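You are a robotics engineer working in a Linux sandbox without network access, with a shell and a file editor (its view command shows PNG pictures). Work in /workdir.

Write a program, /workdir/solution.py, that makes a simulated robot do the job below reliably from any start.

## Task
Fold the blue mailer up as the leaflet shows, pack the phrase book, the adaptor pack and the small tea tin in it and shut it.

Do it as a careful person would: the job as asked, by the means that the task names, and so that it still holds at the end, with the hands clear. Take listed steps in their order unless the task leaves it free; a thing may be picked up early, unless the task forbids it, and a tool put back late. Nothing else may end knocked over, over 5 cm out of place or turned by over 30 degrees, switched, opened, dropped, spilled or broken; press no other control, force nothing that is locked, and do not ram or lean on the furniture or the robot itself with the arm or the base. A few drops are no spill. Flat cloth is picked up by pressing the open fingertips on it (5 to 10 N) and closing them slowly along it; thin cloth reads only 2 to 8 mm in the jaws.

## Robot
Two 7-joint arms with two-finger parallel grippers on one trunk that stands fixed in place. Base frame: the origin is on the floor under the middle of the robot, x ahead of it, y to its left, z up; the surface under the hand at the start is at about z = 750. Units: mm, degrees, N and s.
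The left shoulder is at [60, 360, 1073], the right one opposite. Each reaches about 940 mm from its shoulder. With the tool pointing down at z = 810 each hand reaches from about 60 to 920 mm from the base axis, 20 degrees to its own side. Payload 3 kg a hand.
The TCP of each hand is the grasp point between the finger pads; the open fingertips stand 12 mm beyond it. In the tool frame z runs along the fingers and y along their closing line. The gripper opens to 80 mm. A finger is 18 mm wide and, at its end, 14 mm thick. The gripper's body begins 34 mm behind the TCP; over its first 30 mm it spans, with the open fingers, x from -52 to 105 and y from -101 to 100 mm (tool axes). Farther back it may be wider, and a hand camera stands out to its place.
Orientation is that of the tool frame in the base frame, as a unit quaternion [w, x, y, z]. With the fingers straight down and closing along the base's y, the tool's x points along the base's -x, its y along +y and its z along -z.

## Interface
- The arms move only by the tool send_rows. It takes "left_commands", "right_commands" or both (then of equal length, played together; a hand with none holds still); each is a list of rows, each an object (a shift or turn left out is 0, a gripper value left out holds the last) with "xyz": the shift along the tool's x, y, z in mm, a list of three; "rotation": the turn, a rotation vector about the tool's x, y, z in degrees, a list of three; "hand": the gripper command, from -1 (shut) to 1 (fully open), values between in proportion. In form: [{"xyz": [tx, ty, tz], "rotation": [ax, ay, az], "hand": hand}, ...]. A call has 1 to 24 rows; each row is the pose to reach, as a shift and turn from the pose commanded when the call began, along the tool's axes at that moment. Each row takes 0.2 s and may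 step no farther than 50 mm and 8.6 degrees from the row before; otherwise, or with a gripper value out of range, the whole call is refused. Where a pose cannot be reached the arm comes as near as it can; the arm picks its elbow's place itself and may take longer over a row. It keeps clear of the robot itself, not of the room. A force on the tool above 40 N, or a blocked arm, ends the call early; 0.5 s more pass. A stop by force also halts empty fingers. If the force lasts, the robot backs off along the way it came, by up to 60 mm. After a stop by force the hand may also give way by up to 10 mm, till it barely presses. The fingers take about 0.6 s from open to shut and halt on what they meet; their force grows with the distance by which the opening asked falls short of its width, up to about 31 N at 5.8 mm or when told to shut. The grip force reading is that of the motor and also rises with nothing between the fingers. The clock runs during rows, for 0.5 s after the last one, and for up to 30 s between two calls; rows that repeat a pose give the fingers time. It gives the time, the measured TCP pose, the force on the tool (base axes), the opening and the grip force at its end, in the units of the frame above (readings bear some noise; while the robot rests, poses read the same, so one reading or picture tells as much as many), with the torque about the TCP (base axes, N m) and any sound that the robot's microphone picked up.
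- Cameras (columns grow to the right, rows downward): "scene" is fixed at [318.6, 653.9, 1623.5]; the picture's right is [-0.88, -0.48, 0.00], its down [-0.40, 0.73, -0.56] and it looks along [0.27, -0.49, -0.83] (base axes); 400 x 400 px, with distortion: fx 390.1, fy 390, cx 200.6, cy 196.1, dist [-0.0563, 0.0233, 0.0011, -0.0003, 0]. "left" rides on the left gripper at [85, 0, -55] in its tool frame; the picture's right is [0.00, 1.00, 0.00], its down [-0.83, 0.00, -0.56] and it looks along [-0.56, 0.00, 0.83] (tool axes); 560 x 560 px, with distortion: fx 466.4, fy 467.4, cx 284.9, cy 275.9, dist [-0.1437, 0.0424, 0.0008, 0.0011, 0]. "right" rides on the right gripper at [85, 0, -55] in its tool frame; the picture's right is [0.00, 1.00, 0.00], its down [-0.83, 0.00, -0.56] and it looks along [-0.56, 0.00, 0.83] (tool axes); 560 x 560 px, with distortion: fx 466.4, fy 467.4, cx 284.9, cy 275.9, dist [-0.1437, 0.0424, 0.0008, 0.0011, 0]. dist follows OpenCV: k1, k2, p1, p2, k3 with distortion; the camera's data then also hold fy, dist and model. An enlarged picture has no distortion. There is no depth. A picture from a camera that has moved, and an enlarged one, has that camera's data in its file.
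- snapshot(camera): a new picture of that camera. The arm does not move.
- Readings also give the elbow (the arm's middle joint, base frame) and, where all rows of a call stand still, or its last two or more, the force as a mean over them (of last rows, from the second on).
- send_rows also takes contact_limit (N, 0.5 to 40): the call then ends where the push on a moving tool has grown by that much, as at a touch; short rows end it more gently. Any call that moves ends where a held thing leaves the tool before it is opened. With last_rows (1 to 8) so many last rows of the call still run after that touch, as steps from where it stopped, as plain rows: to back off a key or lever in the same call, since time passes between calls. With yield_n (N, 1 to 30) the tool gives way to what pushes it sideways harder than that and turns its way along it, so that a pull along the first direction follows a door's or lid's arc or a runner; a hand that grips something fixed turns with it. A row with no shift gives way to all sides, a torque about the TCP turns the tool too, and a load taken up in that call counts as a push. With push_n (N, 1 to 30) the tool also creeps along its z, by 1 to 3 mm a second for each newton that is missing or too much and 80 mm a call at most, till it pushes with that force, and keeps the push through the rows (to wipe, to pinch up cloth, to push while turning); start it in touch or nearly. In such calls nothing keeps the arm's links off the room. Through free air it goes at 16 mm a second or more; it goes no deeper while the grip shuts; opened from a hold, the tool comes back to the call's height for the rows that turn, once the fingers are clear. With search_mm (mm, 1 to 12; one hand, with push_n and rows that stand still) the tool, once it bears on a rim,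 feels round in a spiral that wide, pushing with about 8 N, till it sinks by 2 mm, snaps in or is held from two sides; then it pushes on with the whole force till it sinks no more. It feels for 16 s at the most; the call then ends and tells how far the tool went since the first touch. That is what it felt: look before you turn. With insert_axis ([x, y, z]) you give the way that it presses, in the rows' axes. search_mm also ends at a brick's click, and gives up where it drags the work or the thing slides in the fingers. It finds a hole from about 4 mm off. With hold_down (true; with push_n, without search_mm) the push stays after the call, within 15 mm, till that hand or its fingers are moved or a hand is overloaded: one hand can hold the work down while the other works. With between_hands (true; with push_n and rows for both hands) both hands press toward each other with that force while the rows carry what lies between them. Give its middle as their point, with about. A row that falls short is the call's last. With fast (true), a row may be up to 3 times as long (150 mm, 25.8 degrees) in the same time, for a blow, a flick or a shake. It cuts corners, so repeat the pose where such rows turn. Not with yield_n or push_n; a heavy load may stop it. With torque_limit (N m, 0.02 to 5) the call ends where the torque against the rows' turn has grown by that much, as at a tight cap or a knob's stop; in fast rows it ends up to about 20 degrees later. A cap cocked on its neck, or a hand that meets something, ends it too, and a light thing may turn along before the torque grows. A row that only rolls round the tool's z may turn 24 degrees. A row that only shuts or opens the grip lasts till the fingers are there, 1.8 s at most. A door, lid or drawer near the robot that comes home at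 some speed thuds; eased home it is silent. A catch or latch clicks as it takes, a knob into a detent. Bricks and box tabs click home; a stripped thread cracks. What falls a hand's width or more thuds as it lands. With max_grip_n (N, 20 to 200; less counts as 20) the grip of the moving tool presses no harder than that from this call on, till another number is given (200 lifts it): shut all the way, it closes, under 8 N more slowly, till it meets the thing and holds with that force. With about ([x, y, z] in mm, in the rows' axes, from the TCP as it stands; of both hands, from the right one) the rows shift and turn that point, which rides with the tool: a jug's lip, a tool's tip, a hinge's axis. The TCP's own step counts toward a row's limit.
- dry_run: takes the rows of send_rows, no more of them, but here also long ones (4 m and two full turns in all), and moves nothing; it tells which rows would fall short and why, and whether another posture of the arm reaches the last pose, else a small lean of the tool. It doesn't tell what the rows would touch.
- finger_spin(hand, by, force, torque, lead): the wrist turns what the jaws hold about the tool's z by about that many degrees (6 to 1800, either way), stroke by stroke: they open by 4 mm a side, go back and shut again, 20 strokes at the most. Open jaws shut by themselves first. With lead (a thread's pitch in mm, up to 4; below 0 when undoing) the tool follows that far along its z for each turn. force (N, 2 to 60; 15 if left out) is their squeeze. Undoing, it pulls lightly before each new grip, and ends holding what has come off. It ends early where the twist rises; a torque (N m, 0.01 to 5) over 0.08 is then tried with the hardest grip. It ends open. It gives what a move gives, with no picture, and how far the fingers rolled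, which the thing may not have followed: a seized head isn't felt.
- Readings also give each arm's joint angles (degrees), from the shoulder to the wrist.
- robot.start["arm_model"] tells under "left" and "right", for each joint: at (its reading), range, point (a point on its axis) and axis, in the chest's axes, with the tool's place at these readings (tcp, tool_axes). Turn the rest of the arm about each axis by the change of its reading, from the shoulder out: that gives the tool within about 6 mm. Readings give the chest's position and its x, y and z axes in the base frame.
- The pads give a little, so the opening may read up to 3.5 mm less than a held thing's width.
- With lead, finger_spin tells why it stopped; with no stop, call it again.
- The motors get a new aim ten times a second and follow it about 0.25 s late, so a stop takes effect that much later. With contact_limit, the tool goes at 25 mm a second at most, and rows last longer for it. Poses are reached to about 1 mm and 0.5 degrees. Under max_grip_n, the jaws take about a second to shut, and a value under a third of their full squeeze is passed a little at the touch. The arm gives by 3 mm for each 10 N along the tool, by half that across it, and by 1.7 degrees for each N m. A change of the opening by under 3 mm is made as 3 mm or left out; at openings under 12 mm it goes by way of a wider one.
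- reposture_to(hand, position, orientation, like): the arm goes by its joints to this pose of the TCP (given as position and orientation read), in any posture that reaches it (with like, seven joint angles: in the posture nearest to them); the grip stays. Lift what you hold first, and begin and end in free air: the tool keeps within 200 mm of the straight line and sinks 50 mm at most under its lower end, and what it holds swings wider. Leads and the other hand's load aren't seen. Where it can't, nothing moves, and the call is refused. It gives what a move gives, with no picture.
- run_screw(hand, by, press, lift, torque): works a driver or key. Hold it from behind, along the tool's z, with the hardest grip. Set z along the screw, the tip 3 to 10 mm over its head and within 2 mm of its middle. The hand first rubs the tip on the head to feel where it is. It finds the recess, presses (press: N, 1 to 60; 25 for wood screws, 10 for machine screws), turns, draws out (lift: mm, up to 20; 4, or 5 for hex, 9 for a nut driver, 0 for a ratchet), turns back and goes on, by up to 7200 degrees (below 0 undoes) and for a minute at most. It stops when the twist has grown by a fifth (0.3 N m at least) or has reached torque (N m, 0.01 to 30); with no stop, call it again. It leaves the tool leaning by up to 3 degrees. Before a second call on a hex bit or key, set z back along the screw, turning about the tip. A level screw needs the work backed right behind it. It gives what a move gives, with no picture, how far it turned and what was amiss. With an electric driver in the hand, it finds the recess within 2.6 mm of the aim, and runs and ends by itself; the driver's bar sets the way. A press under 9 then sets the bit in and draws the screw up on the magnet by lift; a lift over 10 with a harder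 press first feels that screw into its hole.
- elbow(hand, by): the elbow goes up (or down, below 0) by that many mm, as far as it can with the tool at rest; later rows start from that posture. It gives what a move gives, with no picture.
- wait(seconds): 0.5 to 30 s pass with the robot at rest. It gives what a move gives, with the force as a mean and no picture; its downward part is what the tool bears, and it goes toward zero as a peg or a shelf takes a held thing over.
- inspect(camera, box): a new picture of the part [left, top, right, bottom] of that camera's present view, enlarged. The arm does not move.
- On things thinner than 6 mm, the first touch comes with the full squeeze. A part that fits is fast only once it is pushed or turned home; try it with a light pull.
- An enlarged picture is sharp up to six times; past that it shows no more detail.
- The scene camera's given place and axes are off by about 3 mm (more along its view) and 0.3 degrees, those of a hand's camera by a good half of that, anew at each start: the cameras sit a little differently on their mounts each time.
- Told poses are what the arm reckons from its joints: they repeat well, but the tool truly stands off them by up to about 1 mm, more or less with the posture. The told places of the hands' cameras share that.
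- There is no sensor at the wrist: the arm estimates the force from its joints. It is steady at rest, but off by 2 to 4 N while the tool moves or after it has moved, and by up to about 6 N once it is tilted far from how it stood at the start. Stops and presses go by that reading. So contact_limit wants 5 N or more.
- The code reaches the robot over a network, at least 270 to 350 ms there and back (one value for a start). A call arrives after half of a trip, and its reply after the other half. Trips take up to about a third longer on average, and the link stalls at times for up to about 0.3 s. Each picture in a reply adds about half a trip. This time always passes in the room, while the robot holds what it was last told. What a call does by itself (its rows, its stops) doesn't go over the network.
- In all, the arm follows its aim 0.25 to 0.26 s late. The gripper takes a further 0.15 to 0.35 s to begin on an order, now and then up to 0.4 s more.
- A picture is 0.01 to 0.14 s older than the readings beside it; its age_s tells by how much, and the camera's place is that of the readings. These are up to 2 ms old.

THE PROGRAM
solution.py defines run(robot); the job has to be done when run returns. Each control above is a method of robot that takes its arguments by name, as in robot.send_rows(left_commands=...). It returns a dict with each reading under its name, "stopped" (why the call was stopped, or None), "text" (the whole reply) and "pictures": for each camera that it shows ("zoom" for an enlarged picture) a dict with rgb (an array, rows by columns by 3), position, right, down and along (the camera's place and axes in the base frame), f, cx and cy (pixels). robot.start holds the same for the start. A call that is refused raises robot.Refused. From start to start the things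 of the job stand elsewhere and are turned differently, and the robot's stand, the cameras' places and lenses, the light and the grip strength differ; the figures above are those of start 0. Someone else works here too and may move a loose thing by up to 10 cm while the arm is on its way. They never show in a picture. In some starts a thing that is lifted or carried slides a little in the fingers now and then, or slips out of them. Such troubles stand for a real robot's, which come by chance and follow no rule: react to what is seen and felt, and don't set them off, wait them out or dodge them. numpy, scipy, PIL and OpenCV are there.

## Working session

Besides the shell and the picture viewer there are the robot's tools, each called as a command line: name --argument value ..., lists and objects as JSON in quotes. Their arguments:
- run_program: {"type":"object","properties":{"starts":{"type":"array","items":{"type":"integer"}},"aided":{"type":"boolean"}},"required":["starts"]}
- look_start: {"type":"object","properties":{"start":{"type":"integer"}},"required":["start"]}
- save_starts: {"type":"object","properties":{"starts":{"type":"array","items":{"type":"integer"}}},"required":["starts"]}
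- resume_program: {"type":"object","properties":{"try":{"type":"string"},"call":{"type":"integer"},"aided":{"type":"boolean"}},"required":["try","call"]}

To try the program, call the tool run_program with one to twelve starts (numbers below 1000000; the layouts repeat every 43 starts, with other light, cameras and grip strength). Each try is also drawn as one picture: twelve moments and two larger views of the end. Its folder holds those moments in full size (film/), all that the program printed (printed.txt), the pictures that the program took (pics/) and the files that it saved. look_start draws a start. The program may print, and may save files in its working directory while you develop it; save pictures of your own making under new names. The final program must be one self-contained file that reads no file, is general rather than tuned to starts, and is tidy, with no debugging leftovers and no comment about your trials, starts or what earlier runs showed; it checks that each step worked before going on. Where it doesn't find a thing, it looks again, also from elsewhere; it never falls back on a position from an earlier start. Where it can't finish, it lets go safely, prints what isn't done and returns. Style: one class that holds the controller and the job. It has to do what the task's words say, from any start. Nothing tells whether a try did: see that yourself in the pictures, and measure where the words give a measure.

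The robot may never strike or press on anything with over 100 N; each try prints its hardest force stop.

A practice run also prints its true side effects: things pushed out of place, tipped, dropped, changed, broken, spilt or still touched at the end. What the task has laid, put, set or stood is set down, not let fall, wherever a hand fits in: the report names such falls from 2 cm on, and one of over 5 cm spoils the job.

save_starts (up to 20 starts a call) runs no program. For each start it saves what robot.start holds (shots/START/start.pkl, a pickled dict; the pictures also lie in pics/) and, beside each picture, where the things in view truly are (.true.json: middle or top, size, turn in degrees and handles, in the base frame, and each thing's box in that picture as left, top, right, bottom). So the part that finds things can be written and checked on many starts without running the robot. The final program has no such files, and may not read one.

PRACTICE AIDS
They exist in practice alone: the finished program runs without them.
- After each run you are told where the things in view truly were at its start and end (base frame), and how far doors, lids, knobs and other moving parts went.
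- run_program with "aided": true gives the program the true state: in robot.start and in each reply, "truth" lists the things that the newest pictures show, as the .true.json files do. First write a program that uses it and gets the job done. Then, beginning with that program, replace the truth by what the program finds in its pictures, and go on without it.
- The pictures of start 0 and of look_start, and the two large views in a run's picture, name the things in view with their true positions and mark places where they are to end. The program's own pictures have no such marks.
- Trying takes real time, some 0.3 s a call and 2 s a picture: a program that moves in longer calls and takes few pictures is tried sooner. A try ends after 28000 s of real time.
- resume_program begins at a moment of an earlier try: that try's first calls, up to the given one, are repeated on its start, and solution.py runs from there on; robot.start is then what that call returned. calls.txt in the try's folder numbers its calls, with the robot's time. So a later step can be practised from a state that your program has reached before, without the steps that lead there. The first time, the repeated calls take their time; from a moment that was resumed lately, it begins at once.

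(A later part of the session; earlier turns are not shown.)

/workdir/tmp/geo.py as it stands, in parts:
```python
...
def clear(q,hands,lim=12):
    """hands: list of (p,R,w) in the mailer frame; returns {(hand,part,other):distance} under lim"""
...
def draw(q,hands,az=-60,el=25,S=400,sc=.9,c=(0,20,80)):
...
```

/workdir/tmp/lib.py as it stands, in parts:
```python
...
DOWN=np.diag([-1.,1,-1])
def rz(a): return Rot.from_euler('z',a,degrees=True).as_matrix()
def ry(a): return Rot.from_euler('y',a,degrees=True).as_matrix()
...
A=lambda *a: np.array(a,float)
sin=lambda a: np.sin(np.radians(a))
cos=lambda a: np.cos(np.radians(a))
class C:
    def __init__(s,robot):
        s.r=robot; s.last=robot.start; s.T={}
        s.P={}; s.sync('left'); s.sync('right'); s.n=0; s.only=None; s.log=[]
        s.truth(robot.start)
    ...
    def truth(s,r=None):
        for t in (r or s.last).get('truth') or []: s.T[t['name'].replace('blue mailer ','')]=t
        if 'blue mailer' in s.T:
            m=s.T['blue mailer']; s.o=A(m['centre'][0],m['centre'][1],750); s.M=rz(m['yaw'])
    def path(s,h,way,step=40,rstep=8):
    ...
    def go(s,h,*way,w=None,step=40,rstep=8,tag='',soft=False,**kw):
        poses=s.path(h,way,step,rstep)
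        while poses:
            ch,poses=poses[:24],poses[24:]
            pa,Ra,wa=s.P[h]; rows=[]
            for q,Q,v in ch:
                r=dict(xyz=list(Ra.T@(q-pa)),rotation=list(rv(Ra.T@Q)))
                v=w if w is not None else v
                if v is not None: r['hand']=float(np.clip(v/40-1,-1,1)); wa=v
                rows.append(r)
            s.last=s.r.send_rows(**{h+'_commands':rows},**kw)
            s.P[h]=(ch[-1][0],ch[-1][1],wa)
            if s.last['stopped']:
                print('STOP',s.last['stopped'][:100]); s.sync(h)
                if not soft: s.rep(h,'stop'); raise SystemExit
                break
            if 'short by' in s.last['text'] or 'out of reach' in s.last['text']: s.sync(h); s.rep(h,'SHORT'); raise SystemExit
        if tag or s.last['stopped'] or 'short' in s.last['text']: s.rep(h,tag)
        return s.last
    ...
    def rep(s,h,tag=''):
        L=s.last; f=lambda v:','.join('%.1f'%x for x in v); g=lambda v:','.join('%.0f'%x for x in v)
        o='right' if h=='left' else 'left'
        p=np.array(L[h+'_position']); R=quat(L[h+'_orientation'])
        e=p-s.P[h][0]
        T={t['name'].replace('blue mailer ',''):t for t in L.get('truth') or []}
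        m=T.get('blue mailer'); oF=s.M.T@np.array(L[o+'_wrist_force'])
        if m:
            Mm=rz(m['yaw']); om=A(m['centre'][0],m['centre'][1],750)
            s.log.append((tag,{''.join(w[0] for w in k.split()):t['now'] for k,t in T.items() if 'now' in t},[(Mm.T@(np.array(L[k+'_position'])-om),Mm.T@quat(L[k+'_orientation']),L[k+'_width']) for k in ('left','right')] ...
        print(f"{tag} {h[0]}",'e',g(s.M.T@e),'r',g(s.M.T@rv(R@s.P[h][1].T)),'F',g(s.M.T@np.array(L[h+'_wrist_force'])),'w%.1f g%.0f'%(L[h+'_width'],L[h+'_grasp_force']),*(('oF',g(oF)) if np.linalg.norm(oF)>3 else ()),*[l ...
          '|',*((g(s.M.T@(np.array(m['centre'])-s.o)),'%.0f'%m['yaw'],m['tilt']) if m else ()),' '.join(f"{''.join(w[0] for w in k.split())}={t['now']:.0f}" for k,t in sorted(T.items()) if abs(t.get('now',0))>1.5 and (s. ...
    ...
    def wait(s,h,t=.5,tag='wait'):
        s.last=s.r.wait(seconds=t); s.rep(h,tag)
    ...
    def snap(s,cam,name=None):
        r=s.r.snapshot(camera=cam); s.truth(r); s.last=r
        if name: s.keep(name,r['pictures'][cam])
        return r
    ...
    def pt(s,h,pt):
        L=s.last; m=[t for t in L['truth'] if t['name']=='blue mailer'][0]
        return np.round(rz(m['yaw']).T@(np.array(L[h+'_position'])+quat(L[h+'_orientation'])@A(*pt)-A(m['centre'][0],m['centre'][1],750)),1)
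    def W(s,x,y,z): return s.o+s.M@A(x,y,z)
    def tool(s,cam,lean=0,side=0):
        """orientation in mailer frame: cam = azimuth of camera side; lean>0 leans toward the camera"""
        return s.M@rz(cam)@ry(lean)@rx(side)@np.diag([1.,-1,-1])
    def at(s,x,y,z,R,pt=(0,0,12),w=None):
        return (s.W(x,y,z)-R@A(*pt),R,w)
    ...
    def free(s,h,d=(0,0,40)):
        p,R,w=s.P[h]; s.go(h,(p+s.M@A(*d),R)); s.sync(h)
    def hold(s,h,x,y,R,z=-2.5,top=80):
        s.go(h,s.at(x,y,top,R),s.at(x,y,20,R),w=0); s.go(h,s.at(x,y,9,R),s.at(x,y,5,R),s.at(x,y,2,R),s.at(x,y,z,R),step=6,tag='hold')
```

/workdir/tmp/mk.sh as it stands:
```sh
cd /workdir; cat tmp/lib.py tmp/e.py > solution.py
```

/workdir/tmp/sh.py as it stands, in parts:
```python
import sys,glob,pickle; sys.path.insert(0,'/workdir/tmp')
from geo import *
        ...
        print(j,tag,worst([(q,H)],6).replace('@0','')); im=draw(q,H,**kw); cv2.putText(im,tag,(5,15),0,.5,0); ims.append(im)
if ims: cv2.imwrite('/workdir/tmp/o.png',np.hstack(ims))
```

resume_program --try "026_start18" --call 6 --aided true

```text
start 18: the program ran to its end; ended at 59 s after 19 calls; force stops 0; side effects: gift box is still touched; picture: runs/034_start18/film.png
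truly, at the start (base frame, mm): blue mailer middle [481.0, 73.0, 751.0], turned 8.0 degrees; phrase book middle [441.0, -316.0, 762.0], turned 159.0 degrees; blue mailer inside top [480.0, 77.0, 753.0], turned 8.0 degrees; adaptor pack middle [480.0, -229.0, 763.0], turned 152.0 degrees; small tea tin middle [514.0, -154.0, 762.0], turned 156.0 degrees; gift tray middle [473.0, -245.0, 754.0], turned 156.0 degrees; blue mailer right back ear middle [583.0, 173.0, 751.0], turned to 0.0 degrees (shut 90.0, open 0.0); blue mailer back wall middle [469.0, 158.0, 751.0], turned to -0.0 degrees (shut 90.0, open 0.0); blue mailer right outer wall middle [602.0, 90.0, 751.0], turned to -0.0 degrees (shut 90.0, open 0.0); blue mailer right lid wing middle [559.0, 256.0, 751.0], turned to 0.0 degrees (shut 90.0, open 0.0); blue mailer right wall top middle [634.0, 95.0, 751.0], turned to 0.0 degrees (shut 90.0, open 0.0); blue mailer lid middle [457.0, 241.0, 751.0], turned to -0.0 degrees (shut 90.0, open 0.0); blue mailer right inner wall middle [666.0, 100.0, 751.0], turned to 0.0 degrees (shut 90.0, open 0.0); blue mailer right front ear middle [607.0, 6.0, 751.0], turned to -0.0 degrees (shut 90.0, open 0.0); blue mailer front wall middle [493.0, -12.0, 751.0], turned to 0.0 degrees (shut 90.0, open 0.0); leaflet middle [818.0, 230.0, 883.0], turned -90.0 degrees
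truly, at the end (base frame, mm): blue mailer middle [439.0, 191.0, 751.0], turned 0.0 degrees; blue mailer inside top [439.0, 195.0, 753.0], turned 0.0 degrees; blue mailer front wall middle [438.0, 106.0, 752.0], turned to 0.0 degrees (shut 90.0, open 0.0); blue mailer tuck flap middle [440.0, 435.0, 792.0], turned to 1.3 degrees (shut 90.0, open 0.0); blue mailer back wall middle [439.0, 277.0, 751.0], turned to -0.0 degrees (shut 90.0, open 0.0); blue mailer left outer wall middle [316.0, 192.0, 752.0], turned to 0.0 degrees (shut 90.0, open 0.0); blue mailer left front ear middle [323.0, 108.0, 752.0], turned to 0.0 degrees (shut 90.0, open 0.0); blue mailer right outer wall middle [561.0, 190.0, 751.0], turned to 0.0 degrees (shut 90.0, open 0.0); blue mailer right front ear middle [553.0, 106.0, 752.0], turned to 0.0 degrees (shut 90.0, open 0.0); blue mailer left wall top middle [284.0, 192.0, 752.0], turned to -0.0 degrees (shut 90.0, open 0.0); blue mailer left back ear middle [324.0, 276.0, 752.0], turned to 0.0 degrees (shut 90.0, open 0.0); blue mailer right wall top middle [594.0, 190.0, 752.0], turned to -0.0 degrees (shut 90.0, open 0.0); blue mailer right back ear middle [554.0, 275.0, 752.0], turned to 0.0 degrees (shut 90.0, open 0.0); blue mailer lid middle [440.0, 358.0, 768.0], turned to 17.4 degrees (shut 90.0, open 0.0); blue mailer left inner wall middle [252.0, 193.0, 752.0], turned to -0.0 degrees (shut 90.0, open 0.0); blue mailer left lid wing middle [337.0, 360.0, 768.0], turned to 0.0 degrees (shut 90.0, open 0.0)
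truly, parts that move: blue mailer right back ear turns from 90 (shut) to 0 (open) degrees: 0 at the start, 0 to 0 on the way, 0 at the end; blue mailer back wall turns from 90 (shut) to 0 (open) degrees: -0 at the start, -0 to 8.2 on the way, -0 at the end; blue mailer right outer wall turns from 90 (shut) to 0 (open) degrees: -0 at the start, -0 to -0 on the way, 0 at the end; blue mailer right lid wing turns from 90 (shut) to 0 (open) degrees: 0 at the start, 0 to 0 on the way, 0 at the end; blue mailer right wall top turns from 90 (shut) to 0 (open) degrees: 0 at the start, 0 to 0 on the way, -0 at the end; blue mailer lid turns from 90 (shut) to 0 (open) degrees: -0 at the start, -0 to 38.1 on the way, 17.4 at the end; blue mailer right inner wall turns from 90 (shut) to 0 (open) degrees: 0 at the start, 0 to 0 on the way, 0 at the end; blue mailer right front ear turns from 90 (shut) to 0 (open) degrees: -0 at the start, -0 to -0 on the way, 0 at the end
10
hold r e -0,0,11 r 0,-0,0 F -0,-7,20 w0.0 g22 oF -2,-0,3 | 0,0,1 0 0 
push l e 1,2,1 r 0,-0,-0 F -1,6,3 w0.0 g25 oF -0,-7,20 | 0,0,1 0 0 
l5 l e 0,2,0 r 0,-0,-0 F -0,4,2 w0.0 g25 oF -0,-7,21 | 0,0,1 0 0 bw=4 l=4
l15 l e 0,3,0 r 0,-0,-0 F -0,6,4 w0.0 g25 oF 0,-7,21 | 0,0,1 0 0 bw=8 l=10 tf=4
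l25 l e 0,3,2 r 0,-0,-0 F -1,8,6 w0.0 g25 oF 0,-6,20 | 1,0,1 0 0 bw=8 l=20 tf=7
l35 l e 1,2,2 r 0,-0,-0 F 0,4,4 w0.0 g25 oF 0,-7,20 | 1,0,1 0 0 bw=3 l=38 tf=7
wait l e 1,2,2 r 0,-0,-0 F -0,4,4 w0.0 g25 oF -0,-7,21 | 1,0,1 0 0 bw=3 l=38 tf=7
wait l e 1,2,2 r 0,-0,-0 F -0,4,4 w0.0 g25 oF -0,-7,21 | 1,0,1 0 0 bw=3 l=38 tf=7
off l e 0,1,0 r -0,-0,-0 F -0,-1,4 w0.0 g25 oF -0,-7,22 | 1,0,1 0 0 
wait l e 0,-0,0 r 0,-0,-0 F -0,-2,4 w0.0 g25 oF -0,-6,21 | 1,0,1 0 0 
wait l e 0,-0,0 r 0,-0,-0 F -0,-2,4 w0.0 g25 oF 0,-6,21 | 1,0,1 0 0
```

```bash
cd /workdir
python3 - <<'E'
s=open('tmp/lib.py').read()
s=s.replace("""        if m:
            Mm=""","""        s.Q=getattr(s,'Q',{}); s.Q.update({''.join(w[0] for w in k.split()):t['now'] for k,t in T.items() if 'now' in t})
        if m:
            Mm=""")
s=s.replace("""{''.join(w[0] for w in k.split()):t['now'] for k,t in T.items() if 'now' in t},[(Mm""","""dict(s.Q),[(Mm""")
s+='''    def see(s,h,tag='see',cams=('scene',)):
        for cam in cams: s.last=s.r.snapshot(camera=cam); s.rep(h,tag)
'''
open('tmp/lib.py','w').write(s)
E
cat > tmp/e.py <<'E'
def run(robot):
    c=C(robot); h='left'; g='right'
    c.free(h); c.go(h,(c.W(0,90,360),rz(0)@ry(34)@DOWN),w=0); c.snap(h)
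    Rl=c.tool(180,0,-1.5); F=(0,-14.5,12)
    c.go(h,c.at(0,288,80,Rl,F),c.at(0,288,15,Rl,F),w=0)
    c.go(h,c.at(0,288,.6,Rl,F),step=4)
    c.hold(g,0,-35,c.tool(-90,26,10),z=-4); c.truth()
    d=5
    c.go(h,c.at(0,278-d,.6,Rl,F),step=3,tag='push')
    def arc(l):
        b=min(l*.5,4); t=l*.37
        v=59*A(cos(b),sin(b))+109.5*A(cos(b+l),sin(b+l))+53*A(cos(b+l+t),sin(b+l+t)); v*=1-d/np.linalg.norm(v)
        return c.at(0,56.5+v[0],.6+v[1],Rl,F)
    c.go(h,*[arc(b) for b in np.linspace(0,35,16)[1:]],tag='l35'); c.wait(h,2)
    c.go(h,*[arc(b) for b in (30,25,20,15)],c.at(0,310,50,Rl,F),tag='off')
    tip=lambda y,z,l: c.at(0,y,z,c.tool(90,l))
    c.go(h,tip(310,60,36),tip(290,28,36)); c.snap('scene'); c.go(h,tip(262,28,36),step=10,tag='under')
    for k in ((250,55,45),(228,90,55),(190,135,60),(150,165,60),(105,112,60),(80,83,55),(62,52,42)):
        c.go(h,tip(*k),step=12,tag='%d'%k[0])
    over=lambda a,r=48: c.at(0,56.5+r*cos(a)+1.5*sin(a),1.4+r*sin(a)-1.5*cos(a),c.tool(90,np.interp(a,(90,130),(42,15))),(-8,0,11))
    a0=95
    for a in (105,115,125,135):
        c.go(h,*[over(b) for b in np.linspace(a0,a,4)],tag='o%d'%a); a0=a
    c.wait(h,5)
    c.go(h,*[over(b) for b in np.linspace(135,70,10)],tip(160,100,42),tag='rel'); c.see(h,cams=('scene','left'))
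E
sh tmp/mk.sh
```

```text
(no output)
```

resume_program --try "026_start18" --call 6 --aided true

```text
start 18: the program crashed; ended at 75 s after 28 calls; force stops 0; side effects: gift box is still touched; picture: runs/035_start18/film.png
truly, at the start (base frame, mm): blue mailer middle [481.0, 73.0, 751.0], turned 8.0 degrees; phrase book middle [441.0, -316.0, 762.0], turned 159.0 degrees; blue mailer inside top [480.0, 77.0, 753.0], turned 8.0 degrees; adaptor pack middle [480.0, -229.0, 763.0], turned 152.0 degrees; small tea tin middle [514.0, -154.0, 762.0], turned 156.0 degrees; gift tray middle [473.0, -245.0, 754.0], turned 156.0 degrees; blue mailer right back ear middle [583.0, 173.0, 751.0], turned to 0.0 degrees (shut 90.0, open 0.0); blue mailer back wall middle [469.0, 158.0, 751.0], turned to -0.0 degrees (shut 90.0, open 0.0); blue mailer right outer wall middle [602.0, 90.0, 751.0], turned to -0.0 degrees (shut 90.0, open 0.0); blue mailer right lid wing middle [559.0, 256.0, 751.0], turned to 0.0 degrees (shut 90.0, open 0.0); blue mailer right wall top middle [634.0, 95.0, 751.0], turned to 0.0 degrees (shut 90.0, open 0.0); blue mailer lid middle [457.0, 241.0, 751.0], turned to -0.0 degrees (shut 90.0, open 0.0); blue mailer right inner wall middle [666.0, 100.0, 751.0], turned to 0.0 degrees (shut 90.0, open 0.0); blue mailer right front ear middle [607.0, 6.0, 751.0], turned to -0.0 degrees (shut 90.0, open 0.0); blue mailer front wall middle [493.0, -12.0, 751.0], turned to 0.0 degrees (shut 90.0, open 0.0); leaflet middle [818.0, 230.0, 883.0], turned -90.0 degrees
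truly, at the end (base frame, mm): blue mailer middle [439.0, 192.0, 751.0], turned 0.0 degrees; blue mailer inside top [439.0, 196.0, 753.0], turned 0.0 degrees; blue mailer front wall middle [439.0, 106.0, 752.0], turned to 0.0 degrees (shut 90.0, open 0.0); blue mailer tuck flap middle [440.0, 312.0, 890.0], turned to -33.8 degrees (shut 90.0, open 0.0); blue mailer lid middle [440.0, 302.0, 814.0], turned to 86.5 degrees (shut 90.0, open 0.0); blue mailer left front ear middle [324.0, 108.0, 752.0], turned to 0.0 degrees (shut 90.0, open 0.0); blue mailer left lid wing middle [337.0, 307.0, 815.0], turned to -10.6 degrees (shut 90.0, open 0.0); blue mailer right lid wing middle [543.0, 305.0, 815.0], turned to -10.6 degrees (shut 90.0, open 0.0); blue mailer back wall middle [440.0, 277.0, 755.0], turned to 7.1 degrees (shut 90.0, open 0.0); blue mailer left outer wall middle [317.0, 192.0, 752.0], turned to 0.0 degrees (shut 90.0, open 0.0); blue mailer right front ear middle [554.0, 107.0, 752.0], turned to 0.0 degrees (shut 90.0, open 0.0); blue mailer right outer wall middle [562.0, 191.0, 752.0], turned to 0.0 degrees (shut 90.0, open 0.0); blue mailer left wall top middle [285.0, 192.0, 752.0], turned to -0.0 degrees (shut 90.0, open 0.0); blue mailer right wall top middle [594.0, 191.0, 752.0], turned to 0.0 degrees (shut 90.0, open 0.0); blue mailer left back ear middle [325.0, 276.0, 755.0], turned to 0.0 degrees (shut 90.0, open 0.0); blue mailer right back ear middle [555.0, 275.0, 755.0], turned to 0.0 degrees (shut 90.0, open 0.0)
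truly, parts that move: blue mailer right back ear turns from 90 (shut) to 0 (open) degrees: 0 at the start, 0 to 0 on the way, 0 at the end; blue mailer back wall turns from 90 (shut) to 0 (open) degrees: -0 at the start, -0 to 26.4 on the way, 7.1 at the end; blue mailer right outer wall turns from 90 (shut) to 0 (open) degrees: -0 at the start, -0 to -0 on the way, 0 at the end; blue mailer right lid wing turns from 90 (shut) to 0 (open) degrees: 0 at the start, -24 to 0 on the way, -10.6 at the end; blue mailer right wall top turns from 90 (shut) to 0 (open) degrees: 0 at the start, 0 to 0 on the way, 0 at the end; blue mailer lid turns from 90 (shut) to 0 (open) degrees: -0 at the start, -0 to 145.3 on the way, 86.5 at the end; blue mailer right inner wall turns from 90 (shut) to 0 (open) degrees: 0 at the start, 0 to 0 on the way, 0 at the end; blue mailer right front ear turns from 90 (shut) to 0 (open) degrees: -0 at the start, -0 to -0 on the way, 0 at the end
hold r e -1,0,11 r 0,-0,0 F -4,-7,21 w0.0 g25 | 1,0,1 0 0 
push l e 0,2,1 r -0,-0,-0 F -1,4,2 w0.0 g25 oF -4,-8,22 | 0,0,1 0 0 
l35 l e 1,1,2 r -0,-0,-0 F 0,7,5 w0.0 g25 oF -3,-7,22 | 0,0,1 0 0 bw=2 l=38 tf=8
wait l e 1,1,2 r -0,-0,-0 F 0,6,5 w0.0 g25 oF -3,-7,22 | 0,0,1 0 0 bw=2 l=39 tf=8
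off l e 0,-0,1 r -0,0,-0 F -2,-2,3 w0.0 g26 oF -3,-6,22 | 0,1,1 0 0 l=17
under l e 2,4,2 r 0,-0,0 F 1,5,1 w0.0 g25 oF -2,-6,21 | 0,0,1 0 0 l=17
250 l e 2,2,1 r 0,-0,0 F 0,3,-1 w0.0 g25 oF -2,-5,21 | 0,0,1 0 0 l=27
228 l e 0,-0,0 r -0,-0,-0 F 1,0,-2 w0.0 g25 oF -2,-6,21 | 0,0,1 0 0 bw=9 l=30
190 l e 0,0,-0 r 0,-0,-0 F -1,0,-3 w0.0 g24 oF -1,-6,21 | 0,0,2 0 0 bw=15 l=45 tf=2
150 l e 1,0,-1 r 0,-0,-0 F -0,2,-2 w0.0 g25 oF -2,-6,21 | 0,0,2 0 0 bw=15 l=63 tf=3
105 l e 0,-0,-0 r -0,-0,-0 F -2,1,-0 w0.0 g25 oF -2,-5,21 | 0,0,1 0 0 bw=8 l=89
80 l e -0,-0,0 r 0,-0,-0 F -1,0,-1 w0.0 g25 oF -1,-6,21 | 0,0,1 0 0 bw=5 l=111
62 l e 0,1,1 r -0,0,-0 F 2,1,5 w0.0 g25 oF -2,-5,21 | 0,0,1 0 0 l=136
o105 l e 0,2,5 r -0,0,0 F -4,5,17 w0.0 g26 oF -1,-5,20 | 0,0,1 0 0 bw=7 llw=-9 l=141 rlw=-9 tf=-4
o115 l e 0,5,5 r 0,-0,0 F -6,12,16 w0.0 g25 oF -1,-6,20 | 0,0,1 0 0 bw=12 llw=-14 l=142 rlw=-14 tf=-18
o125 l e 0,6,6 r 1,-0,0 F -5,13,20 w0.0 g25 oF -0,-5,20 | 0,0,1 0 0 bw=19 llw=-17 l=143 rlw=-17 tf=-39
o135 l e 0,8,8 r 1,-0,0 F -8,18,26 w0.0 g25 oF -1,-5,20 | 0,0,1 0 0 bw=24 llw=-20 l=144 rlw=-20 tf=-56
wait l e 0,6,6 r 1,-0,0 F -6,14,22 w0.0 g25 oF -1,-6,20 | 0,0,1 0 0 bw=26 llw=-24 l=145 rlw=-24 tf=-63
rel l e 0,-0,0 r 0,-0,-0 F 0,-2,-1 w0.0 g25 oF -1,-6,21 | 0,0,1 0 0 bw=7 llw=-11 l=87 rlw=-11 tf=-34
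Traceback (most recent call last):
  File "solution.py", line 142, in run
    c.go(h,*[over(b) for b in np.linspace(135,70,10)],tip(160,100,42),tag='rel'); c.see(h,cams=('scene','left'))
                                                                                  ~~~~~^^^^^^^^^^^^^^^^^^^^^^^^^
  File "solution.py", line 117, in see
    for cam in cams: s.last=s.r.snapshot(camera=cam); s.rep(h,tag)
                                                      ~~~~~^^^^^^^
  File "solution.py", line 67, in rep
    p=np.array(L[h+'_position']); R=quat(L[h+'_orientation'])
               ~^^^^^^^^^^^^^^^
KeyError: 'left_position'
```

```bash
cd /workdir
python3 - <<'E'
s=open('tmp/lib.py').read()
s=s.replace("""        for cam in cams: s.last=s.r.snapshot(camera=cam); s.rep(h,tag)""","""        for cam in cams: s.last={**s.last,'truth':s.r.snapshot(camera=cam)['truth']}; s.rep(h,tag)""")
s=s.replace("s.truth(r); s.last=r\n","s.truth(r); s.last={**s.last,'truth':r['truth']}\n")
s=s.replace("""m=[t for t in L['truth'] if t['name']=='blue mailer'][0]""","""s.truth(); m=s.T['blue mailer']""")
open('tmp/lib.py','w').write(s)
E
cat > tmp/st.py <<'E'
def front(c):
    h='right'; g='left'; X=-10
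    Rl=c.tool(180,0,1.5); F=(0,14.5,12)
    c.hold(g,X,12,c.tool(90,22,10),z=-3); c.truth(); c.snap('scene')
    c.go(h,c.at(X-15,-122,80,Rl,F),c.at(X-15,-122,15,Rl,F),w=0)
    c.go(h,c.at(X-15,-120,.6,Rl,F),step=4); d=6
    c.go(h,c.at(X-15,-113.5+d,.6,Rl,F),step=3,tag='push')
    arc=lambda a,r=57-d: c.at(X-15,-56.5-r*cos(a),.6+r*sin(a)+min(a/10,1)*1.5,Rl,F)
    c.go(h,*[arc(b) for b in np.linspace(0,60,16)[1:]],tag='a60'); c.wait(h,1)
    p,R,w=c.P[h]; c.go(h,(p+c.M@A(0,-10,10),R),(p+c.M@A(0,-40,20),R),tag='off'); c.truth()
    R=c.tool(-90,22); u=R[:,2]
    def push(a):
        r=57 if a<68 else 43
        p,_,_=c.at(X+40,-56.5-r*cos(a)-1.5*sin(a),1.45+r*sin(a)-1.5*cos(a),R,(-8.5,0,np.interp(a,(68,135),(9,11))))
        return (p+u*(12 if a<68 else 0),R)
    c.go(h,(push(18)[0]+c.M@A(0,-15,25),R),(push(18)[0]+c.M@A(0,-10,0),R))
    for a0,a1 in ((18,45),(50,90),(95,137)): c.go(h,*[push(b) for b in np.linspace(a0,a1,7)],tag='p%d'%a1)
    c.wait(h,4)
    c.go(h,*[push(b) for b in np.linspace(130,70,5)],c.at(30,-120,100,R),tag='rel')
    c.go(g,c.at(X,12,80,c.tool(90,22,10)),c.at(0,200,200,c.tool(180)))
def back1(c):
    h='left'; g='right'; c.truth()
    Rl=c.tool(180,0,-1.5); F=(0,-14.5,12)
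    c.hold(g,0,-4,c.tool(-90,10,10),z=-5,top=110); c.truth()
    c.go(h,c.at(0,288,80,Rl,F),c.at(0,288,15,Rl,F),w=0)
    c.go(h,c.at(0,286,.6,Rl,F),step=4); d=5
    c.go(h,c.at(0,278-d,.6,Rl,F),step=3,tag='push')
    def arc(l):
        b=min(l*.5,4); t=min(l*.37,9)
        v=59*A(cos(b),sin(b))+109.5*A(cos(b+l),sin(b+l))+53*A(cos(b+l+t),sin(b+l+t)); v*=1-d/np.linalg.norm(v)
        return c.at(0,56.5+v[0],.6+v[1],Rl,F)
    c.go(h,*[arc(b) for b in np.linspace(0,44,20)[1:]],tag='l44'); c.wait(h,1)
    c.go(h,*[arc(b) for b in (38,32,26,20)],c.at(0,310,70,Rl,F),tag='off'); c.see(h)
def back2(c):
    h='left'; c.truth(); l=c.Q['l']; D=lambda a:A(cos(a),sin(a)); B=A(56.5,1.45)
    def grip(P,t,r=36,w=None):
        v=P+r*D(t); return c.at(0,v[0],v[1],c.tool(180,0,90-t),(0,0,0),w)
    P=B+59*D(0)+109.5*D(l); E=P+53*D(l+1); e=42
    c.go(h,grip(E,e,45),w=36); c.go(h,grip(E+4*D(e+90),e,-14),step=15,tag='fork')
    c.grip(h,0,'pinch',max_grip_n=200); print(c.pt(h,(0,0,0)))
    def taut(a,t,r): return grip(B+r*D(a),t,39)
    c.go(h,taut(14,42,170),taut(14,42,170),tag='taut'); print(c.pt(h,(0,0,0)))
    for a,t in ((30,25),(45,32),(65,52)): c.go(h,taut(a,t,170),step=12,tag='r%d'%a)
    c.wait(h,2)
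    c.go(h,*[taut(a,max(a+5,42),170) for a in (55,45,35,25,18)],tag='down')
    def link(b,l): return grip(B+59*D(b)+109.5*D(l),max(l,42),39)
    for b,l in ((40,4),(60,8),(90,18),(115,26),(130,30)): c.go(h,link(b,l),step=8,tag='b%d'%b)
    c.wait(h,4)
    c.go(h,link(110,32),link(90,34),link(78,34),step=12,tag='ret'); c.grip(h,30,'open')
    p,R,w=c.P[h]; c.go(h,(p-60*R[:,2],R),tag='out'); c.see(h)
E
cat > tmp/mk.sh <<'E'
cd /workdir; cat tmp/lib.py tmp/st.py tmp/e.py > solution.py
E
cat > tmp/e.py <<'E'
def run(robot):
    c=C(robot); c.free('left'); front(c); back1(c); back2(c)
E
sh tmp/mk.sh
```

```text
(no output)
```

resume_program --try "026_start18" --call 6 --aided true

```text
start 18: the program ran to its end; ended at 26 s after 7 calls; force stops 1, the hardest at 40 N; side effects: gift box is still touched; picture: runs/036_start18/film.png
truly, at the start (base frame, mm): blue mailer middle [481.0, 73.0, 751.0], turned 8.0 degrees; phrase book middle [441.0, -316.0, 762.0], turned 159.0 degrees; blue mailer inside top [480.0, 77.0, 753.0], turned 8.0 degrees; adaptor pack middle [480.0, -229.0, 763.0], turned 152.0 degrees; small tea tin middle [514.0, -154.0, 762.0], turned 156.0 degrees; gift tray middle [473.0, -245.0, 754.0], turned 156.0 degrees; blue mailer right back ear middle [583.0, 173.0, 751.0], turned to 0.0 degrees (shut 90.0, open 0.0); blue mailer back wall middle [469.0, 158.0, 751.0], turned to -0.0 degrees (shut 90.0, open 0.0); blue mailer right outer wall middle [602.0, 90.0, 751.0], turned to -0.0 degrees (shut 90.0, open 0.0); blue mailer right lid wing middle [559.0, 256.0, 751.0], turned to 0.0 degrees (shut 90.0, open 0.0); blue mailer right wall top middle [634.0, 95.0, 751.0], turned to 0.0 degrees (shut 90.0, open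 0.0); blue mailer lid middle [457.0, 241.0, 751.0], turned to -0.0 degrees (shut 90.0, open 0.0); blue mailer right inner wall middle [666.0, 100.0, 751.0], turned to 0.0 degrees (shut 90.0, open 0.0); blue mailer right front ear middle [607.0, 6.0, 751.0], turned to -0.0 degrees (shut 90.0, open 0.0); blue mailer front wall middle [493.0, -12.0, 751.0], turned to 0.0 degrees (shut 90.0, open 0.0); leaflet middle [818.0, 230.0, 883.0], turned -90.0 degrees
truly, at the end (base frame, mm): blue mailer middle [442.0, 192.0, 751.0], turned 0.0 degrees; blue mailer inside top [442.0, 196.0, 753.0], turned 0.0 degrees; blue mailer front wall middle [441.0, 107.0, 752.0], turned to 0.0 degrees (shut 90.0, open 0.0); blue mailer back wall middle [442.0, 278.0, 752.0], turned to 0.0 degrees (shut 90.0, open 0.0); blue mailer left front ear middle [326.0, 109.0, 752.0], turned to 0.0 degrees (shut 90.0, open 0.0); blue mailer left outer wall middle [319.0, 193.0, 752.0], turned to 0.0 degrees (shut 90.0, open 0.0); blue mailer right outer wall middle [564.0, 191.0, 752.0], turned to 0.0 degrees (shut 90.0, open 0.0); blue mailer right back ear middle [557.0, 275.0, 752.0], turned to 0.1 degrees (shut 90.0, open 0.0); blue mailer right front ear middle [556.0, 107.0, 752.0], turned to 0.0 degrees (shut 90.0, open 0.0); blue mailer lid middle [443.0, 362.0, 752.0], turned to -0.0 degrees (shut 90.0, open 0.0); blue mailer left lid wing middle [340.0, 363.0, 752.0], turned to 0.0 degrees (shut 90.0, open 0.0); blue mailer right lid wing middle [546.0, 362.0, 752.0], turned to 0.0 degrees (shut 90.0, open 0.0); blue mailer right inner wall middle [628.0, 190.0, 752.0], turned to -0.0 degrees (shut 90.0, open 0.0); blue mailer tuck flap middle [444.0, 442.0, 752.0], turned to 0.0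 degrees (shut 90.0, open 0.0); gift tray middle [473.0, -245.0, 754.0], turned 156.0 degrees; leaflet middle [818.0, 230.0, 883.0], turned -90.0 degrees
truly, parts that move: blue mailer right back ear turns from 90 (shut) to 0 (open) degrees: 0 at the start, 0 to 0.1 on the way, 0.1 at the end; blue mailer back wall turns from 90 (shut) to 0 (open) degrees: -0 at the start, -0 to -0 on the way, 0 at the end; blue mailer right outer wall turns from 90 (shut) to 0 (open) degrees: -0 at the start, -0 to -0 on the way, 0 at the end; blue mailer right lid wing turns from 90 (shut) to 0 (open) degrees: 0 at the start, 0 to 0 on the way, 0 at the end; blue mailer right wall top turns from 90 (shut) to 0 (open) degrees: 0 at the start, 0 to 0 on the way, 0 at the end; blue mailer lid turns from 90 (shut) to 0 (open) degrees: -0 at the start, -0 to -0 on the way, -0 at the end; blue mailer right inner wall turns from 90 (shut) to 0 (open) degrees: 0 at the start, 0 to 0 on the way, -0 at the end; blue mailer right front ear turns from 90 (shut) to 0 (open) degrees: -0 at the start, -0 to -0 on the way, 0 at the end
hold l e 0,0,9 r 0,-0,-0 F -6,0,31 w0.0 g25 | 1,-1,1 0 0 
STOP stopped in row 5 (left hand): the force on the tool passed its limit at 40 N (the readings are from 
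stop r e 0,0,0 r 0,0,0 F 0,-1,-1 w0.0 g25 oF -1,0,4 | 1,2,1 0 0
```

```bash
cd /workdir
python3 - <<'E'
s=open('tmp/lib.py').read()
i=s.index("    def hold("); j=s.index("    def see(")
s=s[:i]+'''    def hold(s,h,x,y,R,N=20,top=80):
        s.go(h,s.at(x,y,top,R),s.at(x,y,18,R),w=0); f0=s.last[h+'_wrist_force'][2]
        s.go(h,s.at(x,y,9,R),s.at(x,y,5,R),s.at(x,y,2,R),s.at(x,y,1,R),step=6)
        d=s.last[h+'_position'][2]-s.P[h][0][2]; k=np.clip((s.last[h+'_wrist_force'][2]-f0)/d,1.8,3.5); print('hold f0 %.1f d %.1f k %.1f'%(f0,d,k))
        s.go(h,s.at(x,y,1+d-N/k,R),step=3,tag='hold')
'''+s[j:]
open('tmp/lib.py','w').write(s)
s=open('tmp/st.py').read()
s=s.replace("""    c.hold(g,X,12,c.tool(90,22,10),z=-3); c.truth(); c.snap('scene')
    c.go(h,c.at(X-15,-122,80,Rl,F),c.at(X-15,-122,15,Rl,F),w=0)
""","""    c.go(g,c.at(X,12,80,c.tool(90,22,10)),w=0); c.go(h,c.at(X-15,-122,80,Rl,F),c.at(X-15,-122,15,Rl,F),w=0)
    c.hold(g,X,12,c.tool(90,22,10),top=20); c.truth(); c.snap('scene')
""")
s=s.replace("""    c.hold(g,0,-4,c.tool(-90,10,10),z=-5,top=110); c.truth()
    c.go(h,c.at(0,288,80,Rl,F),c.at(0,288,15,Rl,F),w=0)
""","""    c.go(h,c.at(0,288,80,Rl,F),c.at(0,288,15,Rl,F),w=0)
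    c.hold(g,0,-4,c.tool(-90,10,10),top=110); c.truth()
""")
open('tmp/st.py','w').write(s)
E
sh tmp/mk.sh
```

```text
(no output)
```

resume_program --try "026_start18" --call 6 --aided true

```text
start 18: the program ran to its end; ended at 32 s after 10 calls; force stops 1, the hardest at 40 N; side effects: gift box is still touched; picture: runs/037_start18/film.png
truly, at the start (base frame, mm): blue mailer middle [481.0, 73.0, 751.0], turned 8.0 degrees; phrase book middle [441.0, -316.0, 762.0], turned 159.0 degrees; blue mailer inside top [480.0, 77.0, 753.0], turned 8.0 degrees; adaptor pack middle [480.0, -229.0, 763.0], turned 152.0 degrees; small tea tin middle [514.0, -154.0, 762.0], turned 156.0 degrees; gift tray middle [473.0, -245.0, 754.0], turned 156.0 degrees; blue mailer right back ear middle [583.0, 173.0, 751.0], turned to 0.0 degrees (shut 90.0, open 0.0); blue mailer back wall middle [469.0, 158.0, 751.0], turned to -0.0 degrees (shut 90.0, open 0.0); blue mailer right outer wall middle [602.0, 90.0, 751.0], turned to -0.0 degrees (shut 90.0, open 0.0); blue mailer right lid wing middle [559.0, 256.0, 751.0], turned to 0.0 degrees (shut 90.0, open 0.0); blue mailer right wall top middle [634.0, 95.0, 751.0], turned to 0.0 degrees (shut 90.0, open 0.0); blue mailer lid middle [457.0, 241.0, 751.0], turned to -0.0 degrees (shut 90.0, open 0.0); blue mailer right inner wall middle [666.0, 100.0, 751.0], turned to 0.0 degrees (shut 90.0, open 0.0); blue mailer right front ear middle [607.0, 6.0, 751.0], turned to -0.0 degrees (shut 90.0, open 0.0); blue mailer front wall middle [493.0, -12.0, 751.0], turned to 0.0 degrees (shut 90.0, open 0.0); leaflet middle [818.0, 230.0, 883.0], turned -90.0 degrees
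truly, at the end (base frame, mm): blue mailer middle [442.0, 196.0, 751.0], turned -1.0 degrees; blue mailer inside top [442.0, 200.0, 753.0], turned -1.0 degrees; blue mailer front wall middle [441.0, 112.0, 760.0], turned to 17.1 degrees (shut 90.0, open 0.0); blue mailer back wall middle [443.0, 281.0, 752.0], turned to 0.0 degrees (shut 90.0, open 0.0); blue mailer left front ear middle [326.0, 115.0, 760.0], turned to 0.0 degrees (shut 90.0, open 0.0); blue mailer left outer wall middle [320.0, 198.0, 752.0], turned to 0.0 degrees (shut 90.0, open 0.0); blue mailer right outer wall middle [565.0, 194.0, 752.0], turned to 0.0 degrees (shut 90.0, open 0.0); blue mailer right back ear middle [558.0, 278.0, 752.0], turned to 0.0 degrees (shut 90.0, open 0.0); blue mailer right front ear middle [555.0, 111.0, 760.0], turned to 0.0 degrees (shut 90.0, open 0.0); blue mailer lid middle [445.0, 365.0, 752.0], turned to -0.0 degrees (shut 90.0, open 0.0); blue mailer left lid wing middle [342.0, 368.0, 752.0], turned to 0.0 degrees (shut 90.0, open 0.0); blue mailer right lid wing middle [548.0, 364.0, 752.0], turned to 0.0 degrees (shut 90.0, open 0.0); blue mailer right inner wall middle [629.0, 193.0, 752.0], turned to -0.0 degrees (shut 90.0, open 0.0); blue mailer tuck flap middle [446.0, 445.0, 752.0], turned to 0.0 degrees (shut 90.0, open 0.0); gift tray middle [473.0, -245.0, 754.0], turned 156.0 degrees; leaflet middle [818.0, 230.0, 883.0], turned -90.0 degrees
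truly, parts that move: blue mailer right back ear turns from 90 (shut) to 0 (open) degrees: 0 at the start, 0 to 0 on the way, 0 at the end; blue mailer back wall turns from 90 (shut) to 0 (open) degrees: -0 at the start, -0 to -0 on the way, 0 at the end; blue mailer right outer wall turns from 90 (shut) to 0 (open) degrees: -0 at the start, -0 to -0 on the way, 0 at the end; blue mailer right lid wing turns from 90 (shut) to 0 (open) degrees: 0 at the start, 0 to 0 on the way, 0 at the end; blue mailer right wall top turns from 90 (shut) to 0 (open) degrees: 0 at the start, 0 to 0 on the way, 0 at the end; blue mailer lid turns from 90 (shut) to 0 (open) degrees: -0 at the start, -0 to -0 on the way, -0 at the end; blue mailer right inner wall turns from 90 (shut) to 0 (open) degrees: 0 at the start, 0 to 0 on the way, -0 at the end; blue mailer right front ear turns from 90 (shut) to 0 (open) degrees: -0 at the start, -0 to -0 on the way, 0 at the end
hold f0 0.2 d 5.6 k 3.5
hold l e -1,1,6 r 0,-0,-0 F -7,-1,20 w0.0 g24 | 0,0,1 0 0 
push r e -0,-3,0 r -0,-0,-0 F -1,-10,2 w0.0 g24 oF -5,2,19 | 1,2,1 0 0 
STOP stopped in row 15 (left hand): the force on the tool passed its limit at 40 N (the readings are from
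stop r e 0,0,0 r 0,0,0 F -1,-2,2 w0.0 g25 oF -3,0,1 | 7,4,1 -1 0 fw=17
```

```bash
cd /workdir; cat > tmp/dry.py <<'E'
"""offline check of tmp/e.py: clearances (hand-hand, table, panels as set in c.Q by c.expect) and reach"""
import sys,pickle,io,contextlib; sys.path.insert(0,'/workdir/tmp')
import numpy as np, geo, kin
from scipy.spatial.transform import Rotation as Rot
kw={a.split('=')[0]:eval(a.split('=')[1]) for a in sys.argv[1:]}
X,Y,YAW=kw.get('at',(440,190,0))
G={}; exec(open('/workdir/solution.py').read(),G)
st=pickle.load(open('/workdir/shots/18/start.pkl','rb'))
def seg(a,b,c,d):
    t=np.linspace(0,1,12)[:,None]; return np.linalg.norm((a+(b-a)*t)[:,None]-(c+(d-c)*t)[None],axis=2).min()
class Fake:
    Refused=Exception
    def __init__(s):
        s.arm={h:kin.Arm(st,h) for h in ('left','right')}; s.q={h:s.arm[h].q0.copy() for h in s.arm}
        s.P={h:[np.array(st[h+'_position']),G['quat'](st[h+'_orientation']),80.] for h in s.arm}; s.start=s.rd(); s.W={}; s.c=None; s.t=0; s.ims=[]
    def rd(s):
        L={'stopped':None,'text':'','pictures':{},'truth':[] if hasattr(s,'start') else [dict(name='blue mailer',centre=[X,Y,751],yaw=YAW,tilt=0)]}
        for h,(p,R,w) in s.P.items():
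            x,y,z,q=Rot.from_matrix(R).as_quat(); L.update({h+'_position':list(p),h+'_orientation':[q,x,y,z],h+'_width':w,h+'_wrist_force':[0,0,0],h+'_grasp_force':0})
        return L
    def note(s,k,v,j):
        if k not in s.W or v<s.W[k][0]: s.W[k]=(v,j)
    def send_rows(s,left_commands=None,right_commands=None,**k):
        rows={h:r for h,r in (('left',left_commands),('right',right_commands)) if r}; P0={h:list(s.P[h]) for h in rows}; c=s.c
        n=len(next(iter(rows.values()))); s.t+=.85+.2*n
        for j in range(n):
            for h,r in rows.items():
                p,R,w=P0[h]; r=r[j]; s.P[h]=[p+R@np.array(r.get('xyz',(0,0,0.))),R@G['vr'](r.get('rotation',(0,0,0.))),(r['hand']+1)*40 if 'hand' in r else s.P[h][2]]
                s.q[h],e=s.arm[h].ik(*s.P[h][:2],s.q[h],it=25); lim=s.arm[h].lim; m=np.degrees(np.minimum(s.q[h]-lim[:,0],lim[:,1]-s.q[h]))
                if e>2: s.note(h[0]+'REACH',-e,j)
                if m.min()<4: s.note(h[0]+'J%d'%(m.argmin()+1),m.min(),j)
            J={h:s.arm[h].fk(s.q[h])[2] for h in s.arm}
            ch={h:[J[h][3],J[h][5],s.P[h][0]-s.P[h][1][:,2]*110] for h in s.arm}
            d=min(seg(*ch['left'][a:a+2],*ch['right'][b:b+2]) for a in (0,1) for b in (0,1))
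            if d<125: s.note('arms',d,j)
            H=[(c.M.T@(p-c.o),c.M.T@R,w) for p,R,w in s.P.values()]
            for k_,d in geo.clear(c.Q,H,kw.get('lim',8)).items():
                if k_[1][:3]=='tip' and k_[2][:2]!='o.' and not kw.get('tips'): continue
                if k_[2] in c.skip or ('lr'[k_[0]] not in [h[0] for h in rows] and k_[2][:2]!='o.' and not kw.get('both',1)): continue
                s.note('lr'[k_[0]]+'.'+k_[1]+'/'+k_[2],d,j)
        s.H=H
        return s.rd()
    def wait(s,seconds): s.t+=seconds+.35; return s.rd()
    def snapshot(s,camera): return s.rd()
F=Fake(); C=G['C']; init=C.__init__
def ini(s,r): init(s,r); F.c=s; s.dry=True
def rep(s,h,tag=''):
    if F.W: sys.stderr.write(tag+': '+' '.join(f'{k}:{v:.0f}@{j}' for k,(v,j) in sorted(F.W.items()))+'\n')
    F.W={}
    if tag in kw.get('draw',()): F.ims.append(geo.draw(s.Q,F.H,**kw.get('view',{})))
C.__init__=ini; C.rep=rep
with contextlib.redirect_stdout(io.StringIO()): G['run'](F)
rep(F.c,'','end'); print('time %.0f'%F.t)
if F.ims: geo.cv2.imwrite('/workdir/tmp/o.png',np.hstack(F.ims))
E
python3 - <<'E'
s=open('tmp/lib.py').read()
s=s.replace("s.log=[]","s.log=[]; s.Q={}; s.dry=False; s.skip=()")
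s=s.replace("k=np.clip((s.last[h+'_wrist_force'][2]-f0)/d,1.8,3.5)","k=np.clip((s.last[h+'_wrist_force'][2]-f0)/max(d,.1),1.8,3.5)")
s=s.replace("s.go(h,s.at(x,y,1+d-N/k,R),step=3,tag='hold')","s.go(h,s.at(x,y,6 if s.dry else 1+d-N/k,R),step=3,tag='hold')")
s=s.replace("s.go(h,s.at(x,y,9,R),s.at(x,y,5,R),s.at(x,y,2,R),s.at(x,y,1,R),step=6)","s.go(h,*[s.at(x,y,6 if s.dry else z,R) for z in (9,5,2,1)],step=6)")
s+='''    def expect(s,skip=None,**q):
        if s.dry: s.Q.update(q)
        if skip is not None: s.skip=skip.split()
'''
open('tmp/lib.py','w').write(s)
s=open('tmp/st.py').read()
s=s.replace("tag='off'); c.truth()\n","tag='off'); c.truth(); c.expect(fw=28,skip='fw')\n")
s=s.replace("c.at(30,-120,100,R),tag='rel')\n","c.at(30,-120,100,R),tag='rel'); c.expect(fw=81,skip='')\n")
s=s.replace("tag='off'); c.see(h)","tag='off'); c.see(h); c.expect(l=22,skip='tf')")
s=s.replace("c.go(h,link(b,l),step=8,tag='b%d'%b)","c.expect(bw=b,l=l-b,tf=max(l,42)-l); c.go(h,link(b,l),step=8,tag='b%d'%b)")
s=s.replace("c.go(h,taut(a,t,170),step=12,tag='r%d'%a)","c.expect(bw=0,l=0); c.go(h,taut(a,t,170),step=12,tag='r%d'%a)")
open('tmp/st.py','w').write(s)
E
sh tmp/mk.sh; time python3 tmp/dry.py
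```

```text
time 95push: l.block/o.body:4@4
a60: l.block/o.body:-9@11
off: l.block/o.body:-2@0
p137: l.block/o.block:1@6
rel: l.block/o.block:5@0
fork: l.body/table:4@3
pinch: l.body/table:4@0
b115: r.block/l:7@0
b130: r.block/l:7@0
ret: r.block/l:7@0
open: r.block/l:7@0
out: r.block/l:7@0

real	0m6.062s
user	0m6.015s
sys	0m0.079s
```

```bash
cd /workdir; python3 - <<'E'
s=open('tmp/st.py').read()
s=s.replace("F=(0,14.5,12)","F=(0,39.5,12)").replace("c.at(X-15,-122,15,Rl,F),w=0)","c.at(X-15,-122,15,Rl,F),w=50)").replace("c.at(X+40,-56.5","c.at(X-25,-56.5").replace("c.at(30,-120,100,R)","c.at(X-25,-120,100,R)")
s=s.replace("(push(18)[0]+c.M@A(0,-10,0),R))","(push(18)[0]+c.M@A(0,-10,0),R),w=0)").replace("e=42","e=45").replace("42,170","45,170").replace(",42)",",45)")
open('tmp/st.py','w').write(s)
E
sh tmp/mk.sh; python3 tmp/dry.py
```

```text
time 94p137: l.block/o.block:5@6
rel: l.block/o.block:7@0
b115: r.block/l:7@0
b130: r.block/l:7@0
ret: r.block/l:7@0
open: r.block/l:7@0
out: r.block/l:7@0
```

resume_program --try "026_start18" --call 6 --aided true

```text
start 18: the program ran to its end; ended at 28 s after 9 calls; force stops 1, the hardest at 40 N; side effects: gift box is still touched; picture: runs/038_start18/film.png
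truly, at the start (base frame, mm): blue mailer middle [481.0, 73.0, 751.0], turned 8.0 degrees; phrase book middle [441.0, -316.0, 762.0], turned 159.0 degrees; blue mailer inside top [480.0, 77.0, 753.0], turned 8.0 degrees; adaptor pack middle [480.0, -229.0, 763.0], turned 152.0 degrees; small tea tin middle [514.0, -154.0, 762.0], turned 156.0 degrees; gift tray middle [473.0, -245.0, 754.0], turned 156.0 degrees; blue mailer right back ear middle [583.0, 173.0, 751.0], turned to 0.0 degrees (shut 90.0, open 0.0); blue mailer back wall middle [469.0, 158.0, 751.0], turned to -0.0 degrees (shut 90.0, open 0.0); blue mailer right outer wall middle [602.0, 90.0, 751.0], turned to -0.0 degrees (shut 90.0, open 0.0); blue mailer right lid wing middle [559.0, 256.0, 751.0], turned to 0.0 degrees (shut 90.0, open 0.0); blue mailer right wall top middle [634.0, 95.0, 751.0], turned to 0.0 degrees (shut 90.0, open 0.0); blue mailer lid middle [457.0, 241.0, 751.0], turned to -0.0 degrees (shut 90.0, open 0.0); blue mailer right inner wall middle [666.0, 100.0, 751.0], turned to 0.0 degrees (shut 90.0, open 0.0); blue mailer right front ear middle [607.0, 6.0, 751.0], turned to -0.0 degrees (shut 90.0, open 0.0); blue mailer front wall middle [493.0, -12.0, 751.0], turned to 0.0 degrees (shut 90.0, open 0.0); leaflet middle [818.0, 230.0, 883.0], turned -90.0 degrees
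truly, at the end (base frame, mm): blue mailer middle [440.0, 195.0, 751.0], turned -2.0 degrees; blue mailer inside top [440.0, 199.0, 753.0], turned -2.0 degrees; blue mailer back wall middle [443.0, 280.0, 752.0], turned to 0.0 degrees (shut 90.0, open 0.0); blue mailer front wall middle [438.0, 109.0, 752.0], turned to 0.1 degrees (shut 90.0, open 0.0); blue mailer left front ear middle [323.0, 114.0, 752.0], turned to 0.0 degrees (shut 90.0, open 0.0); blue mailer left outer wall middle [318.0, 198.0, 752.0], turned to 0.0 degrees (shut 90.0, open 0.0); blue mailer right outer wall middle [563.0, 191.0, 752.0], turned to 0.0 degrees (shut 90.0, open 0.0); blue mailer right back ear middle [557.0, 276.0, 752.0], turned to 0.0 degrees (shut 90.0, open 0.0); blue mailer lid middle [445.0, 364.0, 752.0], turned to -0.0 degrees (shut 90.0, open 0.0); blue mailer right front ear middle [553.0, 107.0, 752.0], turned to 0.0 degrees (shut 90.0, open 0.0); blue mailer left lid wing middle [342.0, 368.0, 752.0], turned to 0.0 degrees (shut 90.0, open 0.0); blue mailer right lid wing middle [548.0, 362.0, 752.0], turned to 0.0 degrees (shut 90.0, open 0.0); blue mailer right inner wall middle [627.0, 189.0, 752.0], turned to 0.0 degrees (shut 90.0, open 0.0); blue mailer tuck flap middle [447.0, 444.0, 752.0], turned to 0.0 degrees (shut 90.0, open 0.0); gift tray middle [473.0, -245.0, 754.0], turned 156.0 degrees; leaflet middle [818.0, 230.0, 883.0], turned -90.0 degrees
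truly, parts that move: blue mailer right back ear turns from 90 (shut) to 0 (open) degrees: 0 at the start, 0 to 0 on the way, 0 at the end; blue mailer back wall turns from 90 (shut) to 0 (open) degrees: -0 at the start, -0 to -0 on the way, 0 at the end; blue mailer right outer wall turns from 90 (shut) to 0 (open) degrees: -0 at the start, -0 to -0 on the way, 0 at the end; blue mailer right lid wing turns from 90 (shut) to 0 (open) degrees: 0 at the start, 0 to 0 on the way, 0 at the end; blue mailer right wall top turns from 90 (shut) to 0 (open) degrees: 0 at the start, 0 to 0 on the way, 0 at the end; blue mailer lid turns from 90 (shut) to 0 (open) degrees: -0 at the start, -0 to -0 on the way, -0 at the end; blue mailer right inner wall turns from 90 (shut) to 0 (open) degrees: 0 at the start, 0 to 0 on the way, 0 at the end; blue mailer right front ear turns from 90 (shut) to 0 (open) degrees: -0 at the start, -0 to -0 on the way, 0 at the end
hold f0 -0.3 d 5.7 k 3.5
hold l e -0,0,6 r 0,-0,-0 F -6,-1,20 w0.0 g25 | 0,0,1 0 0 
STOP stopped in row 5 (left hand): the force on the tool passed its limit at 40 N (the readings are from 
stop r e 0,0,0 r 0,0,0 F -0,0,-0 w50.0 g0 oF -3,1,5 | 2,4,1 -2 0
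```

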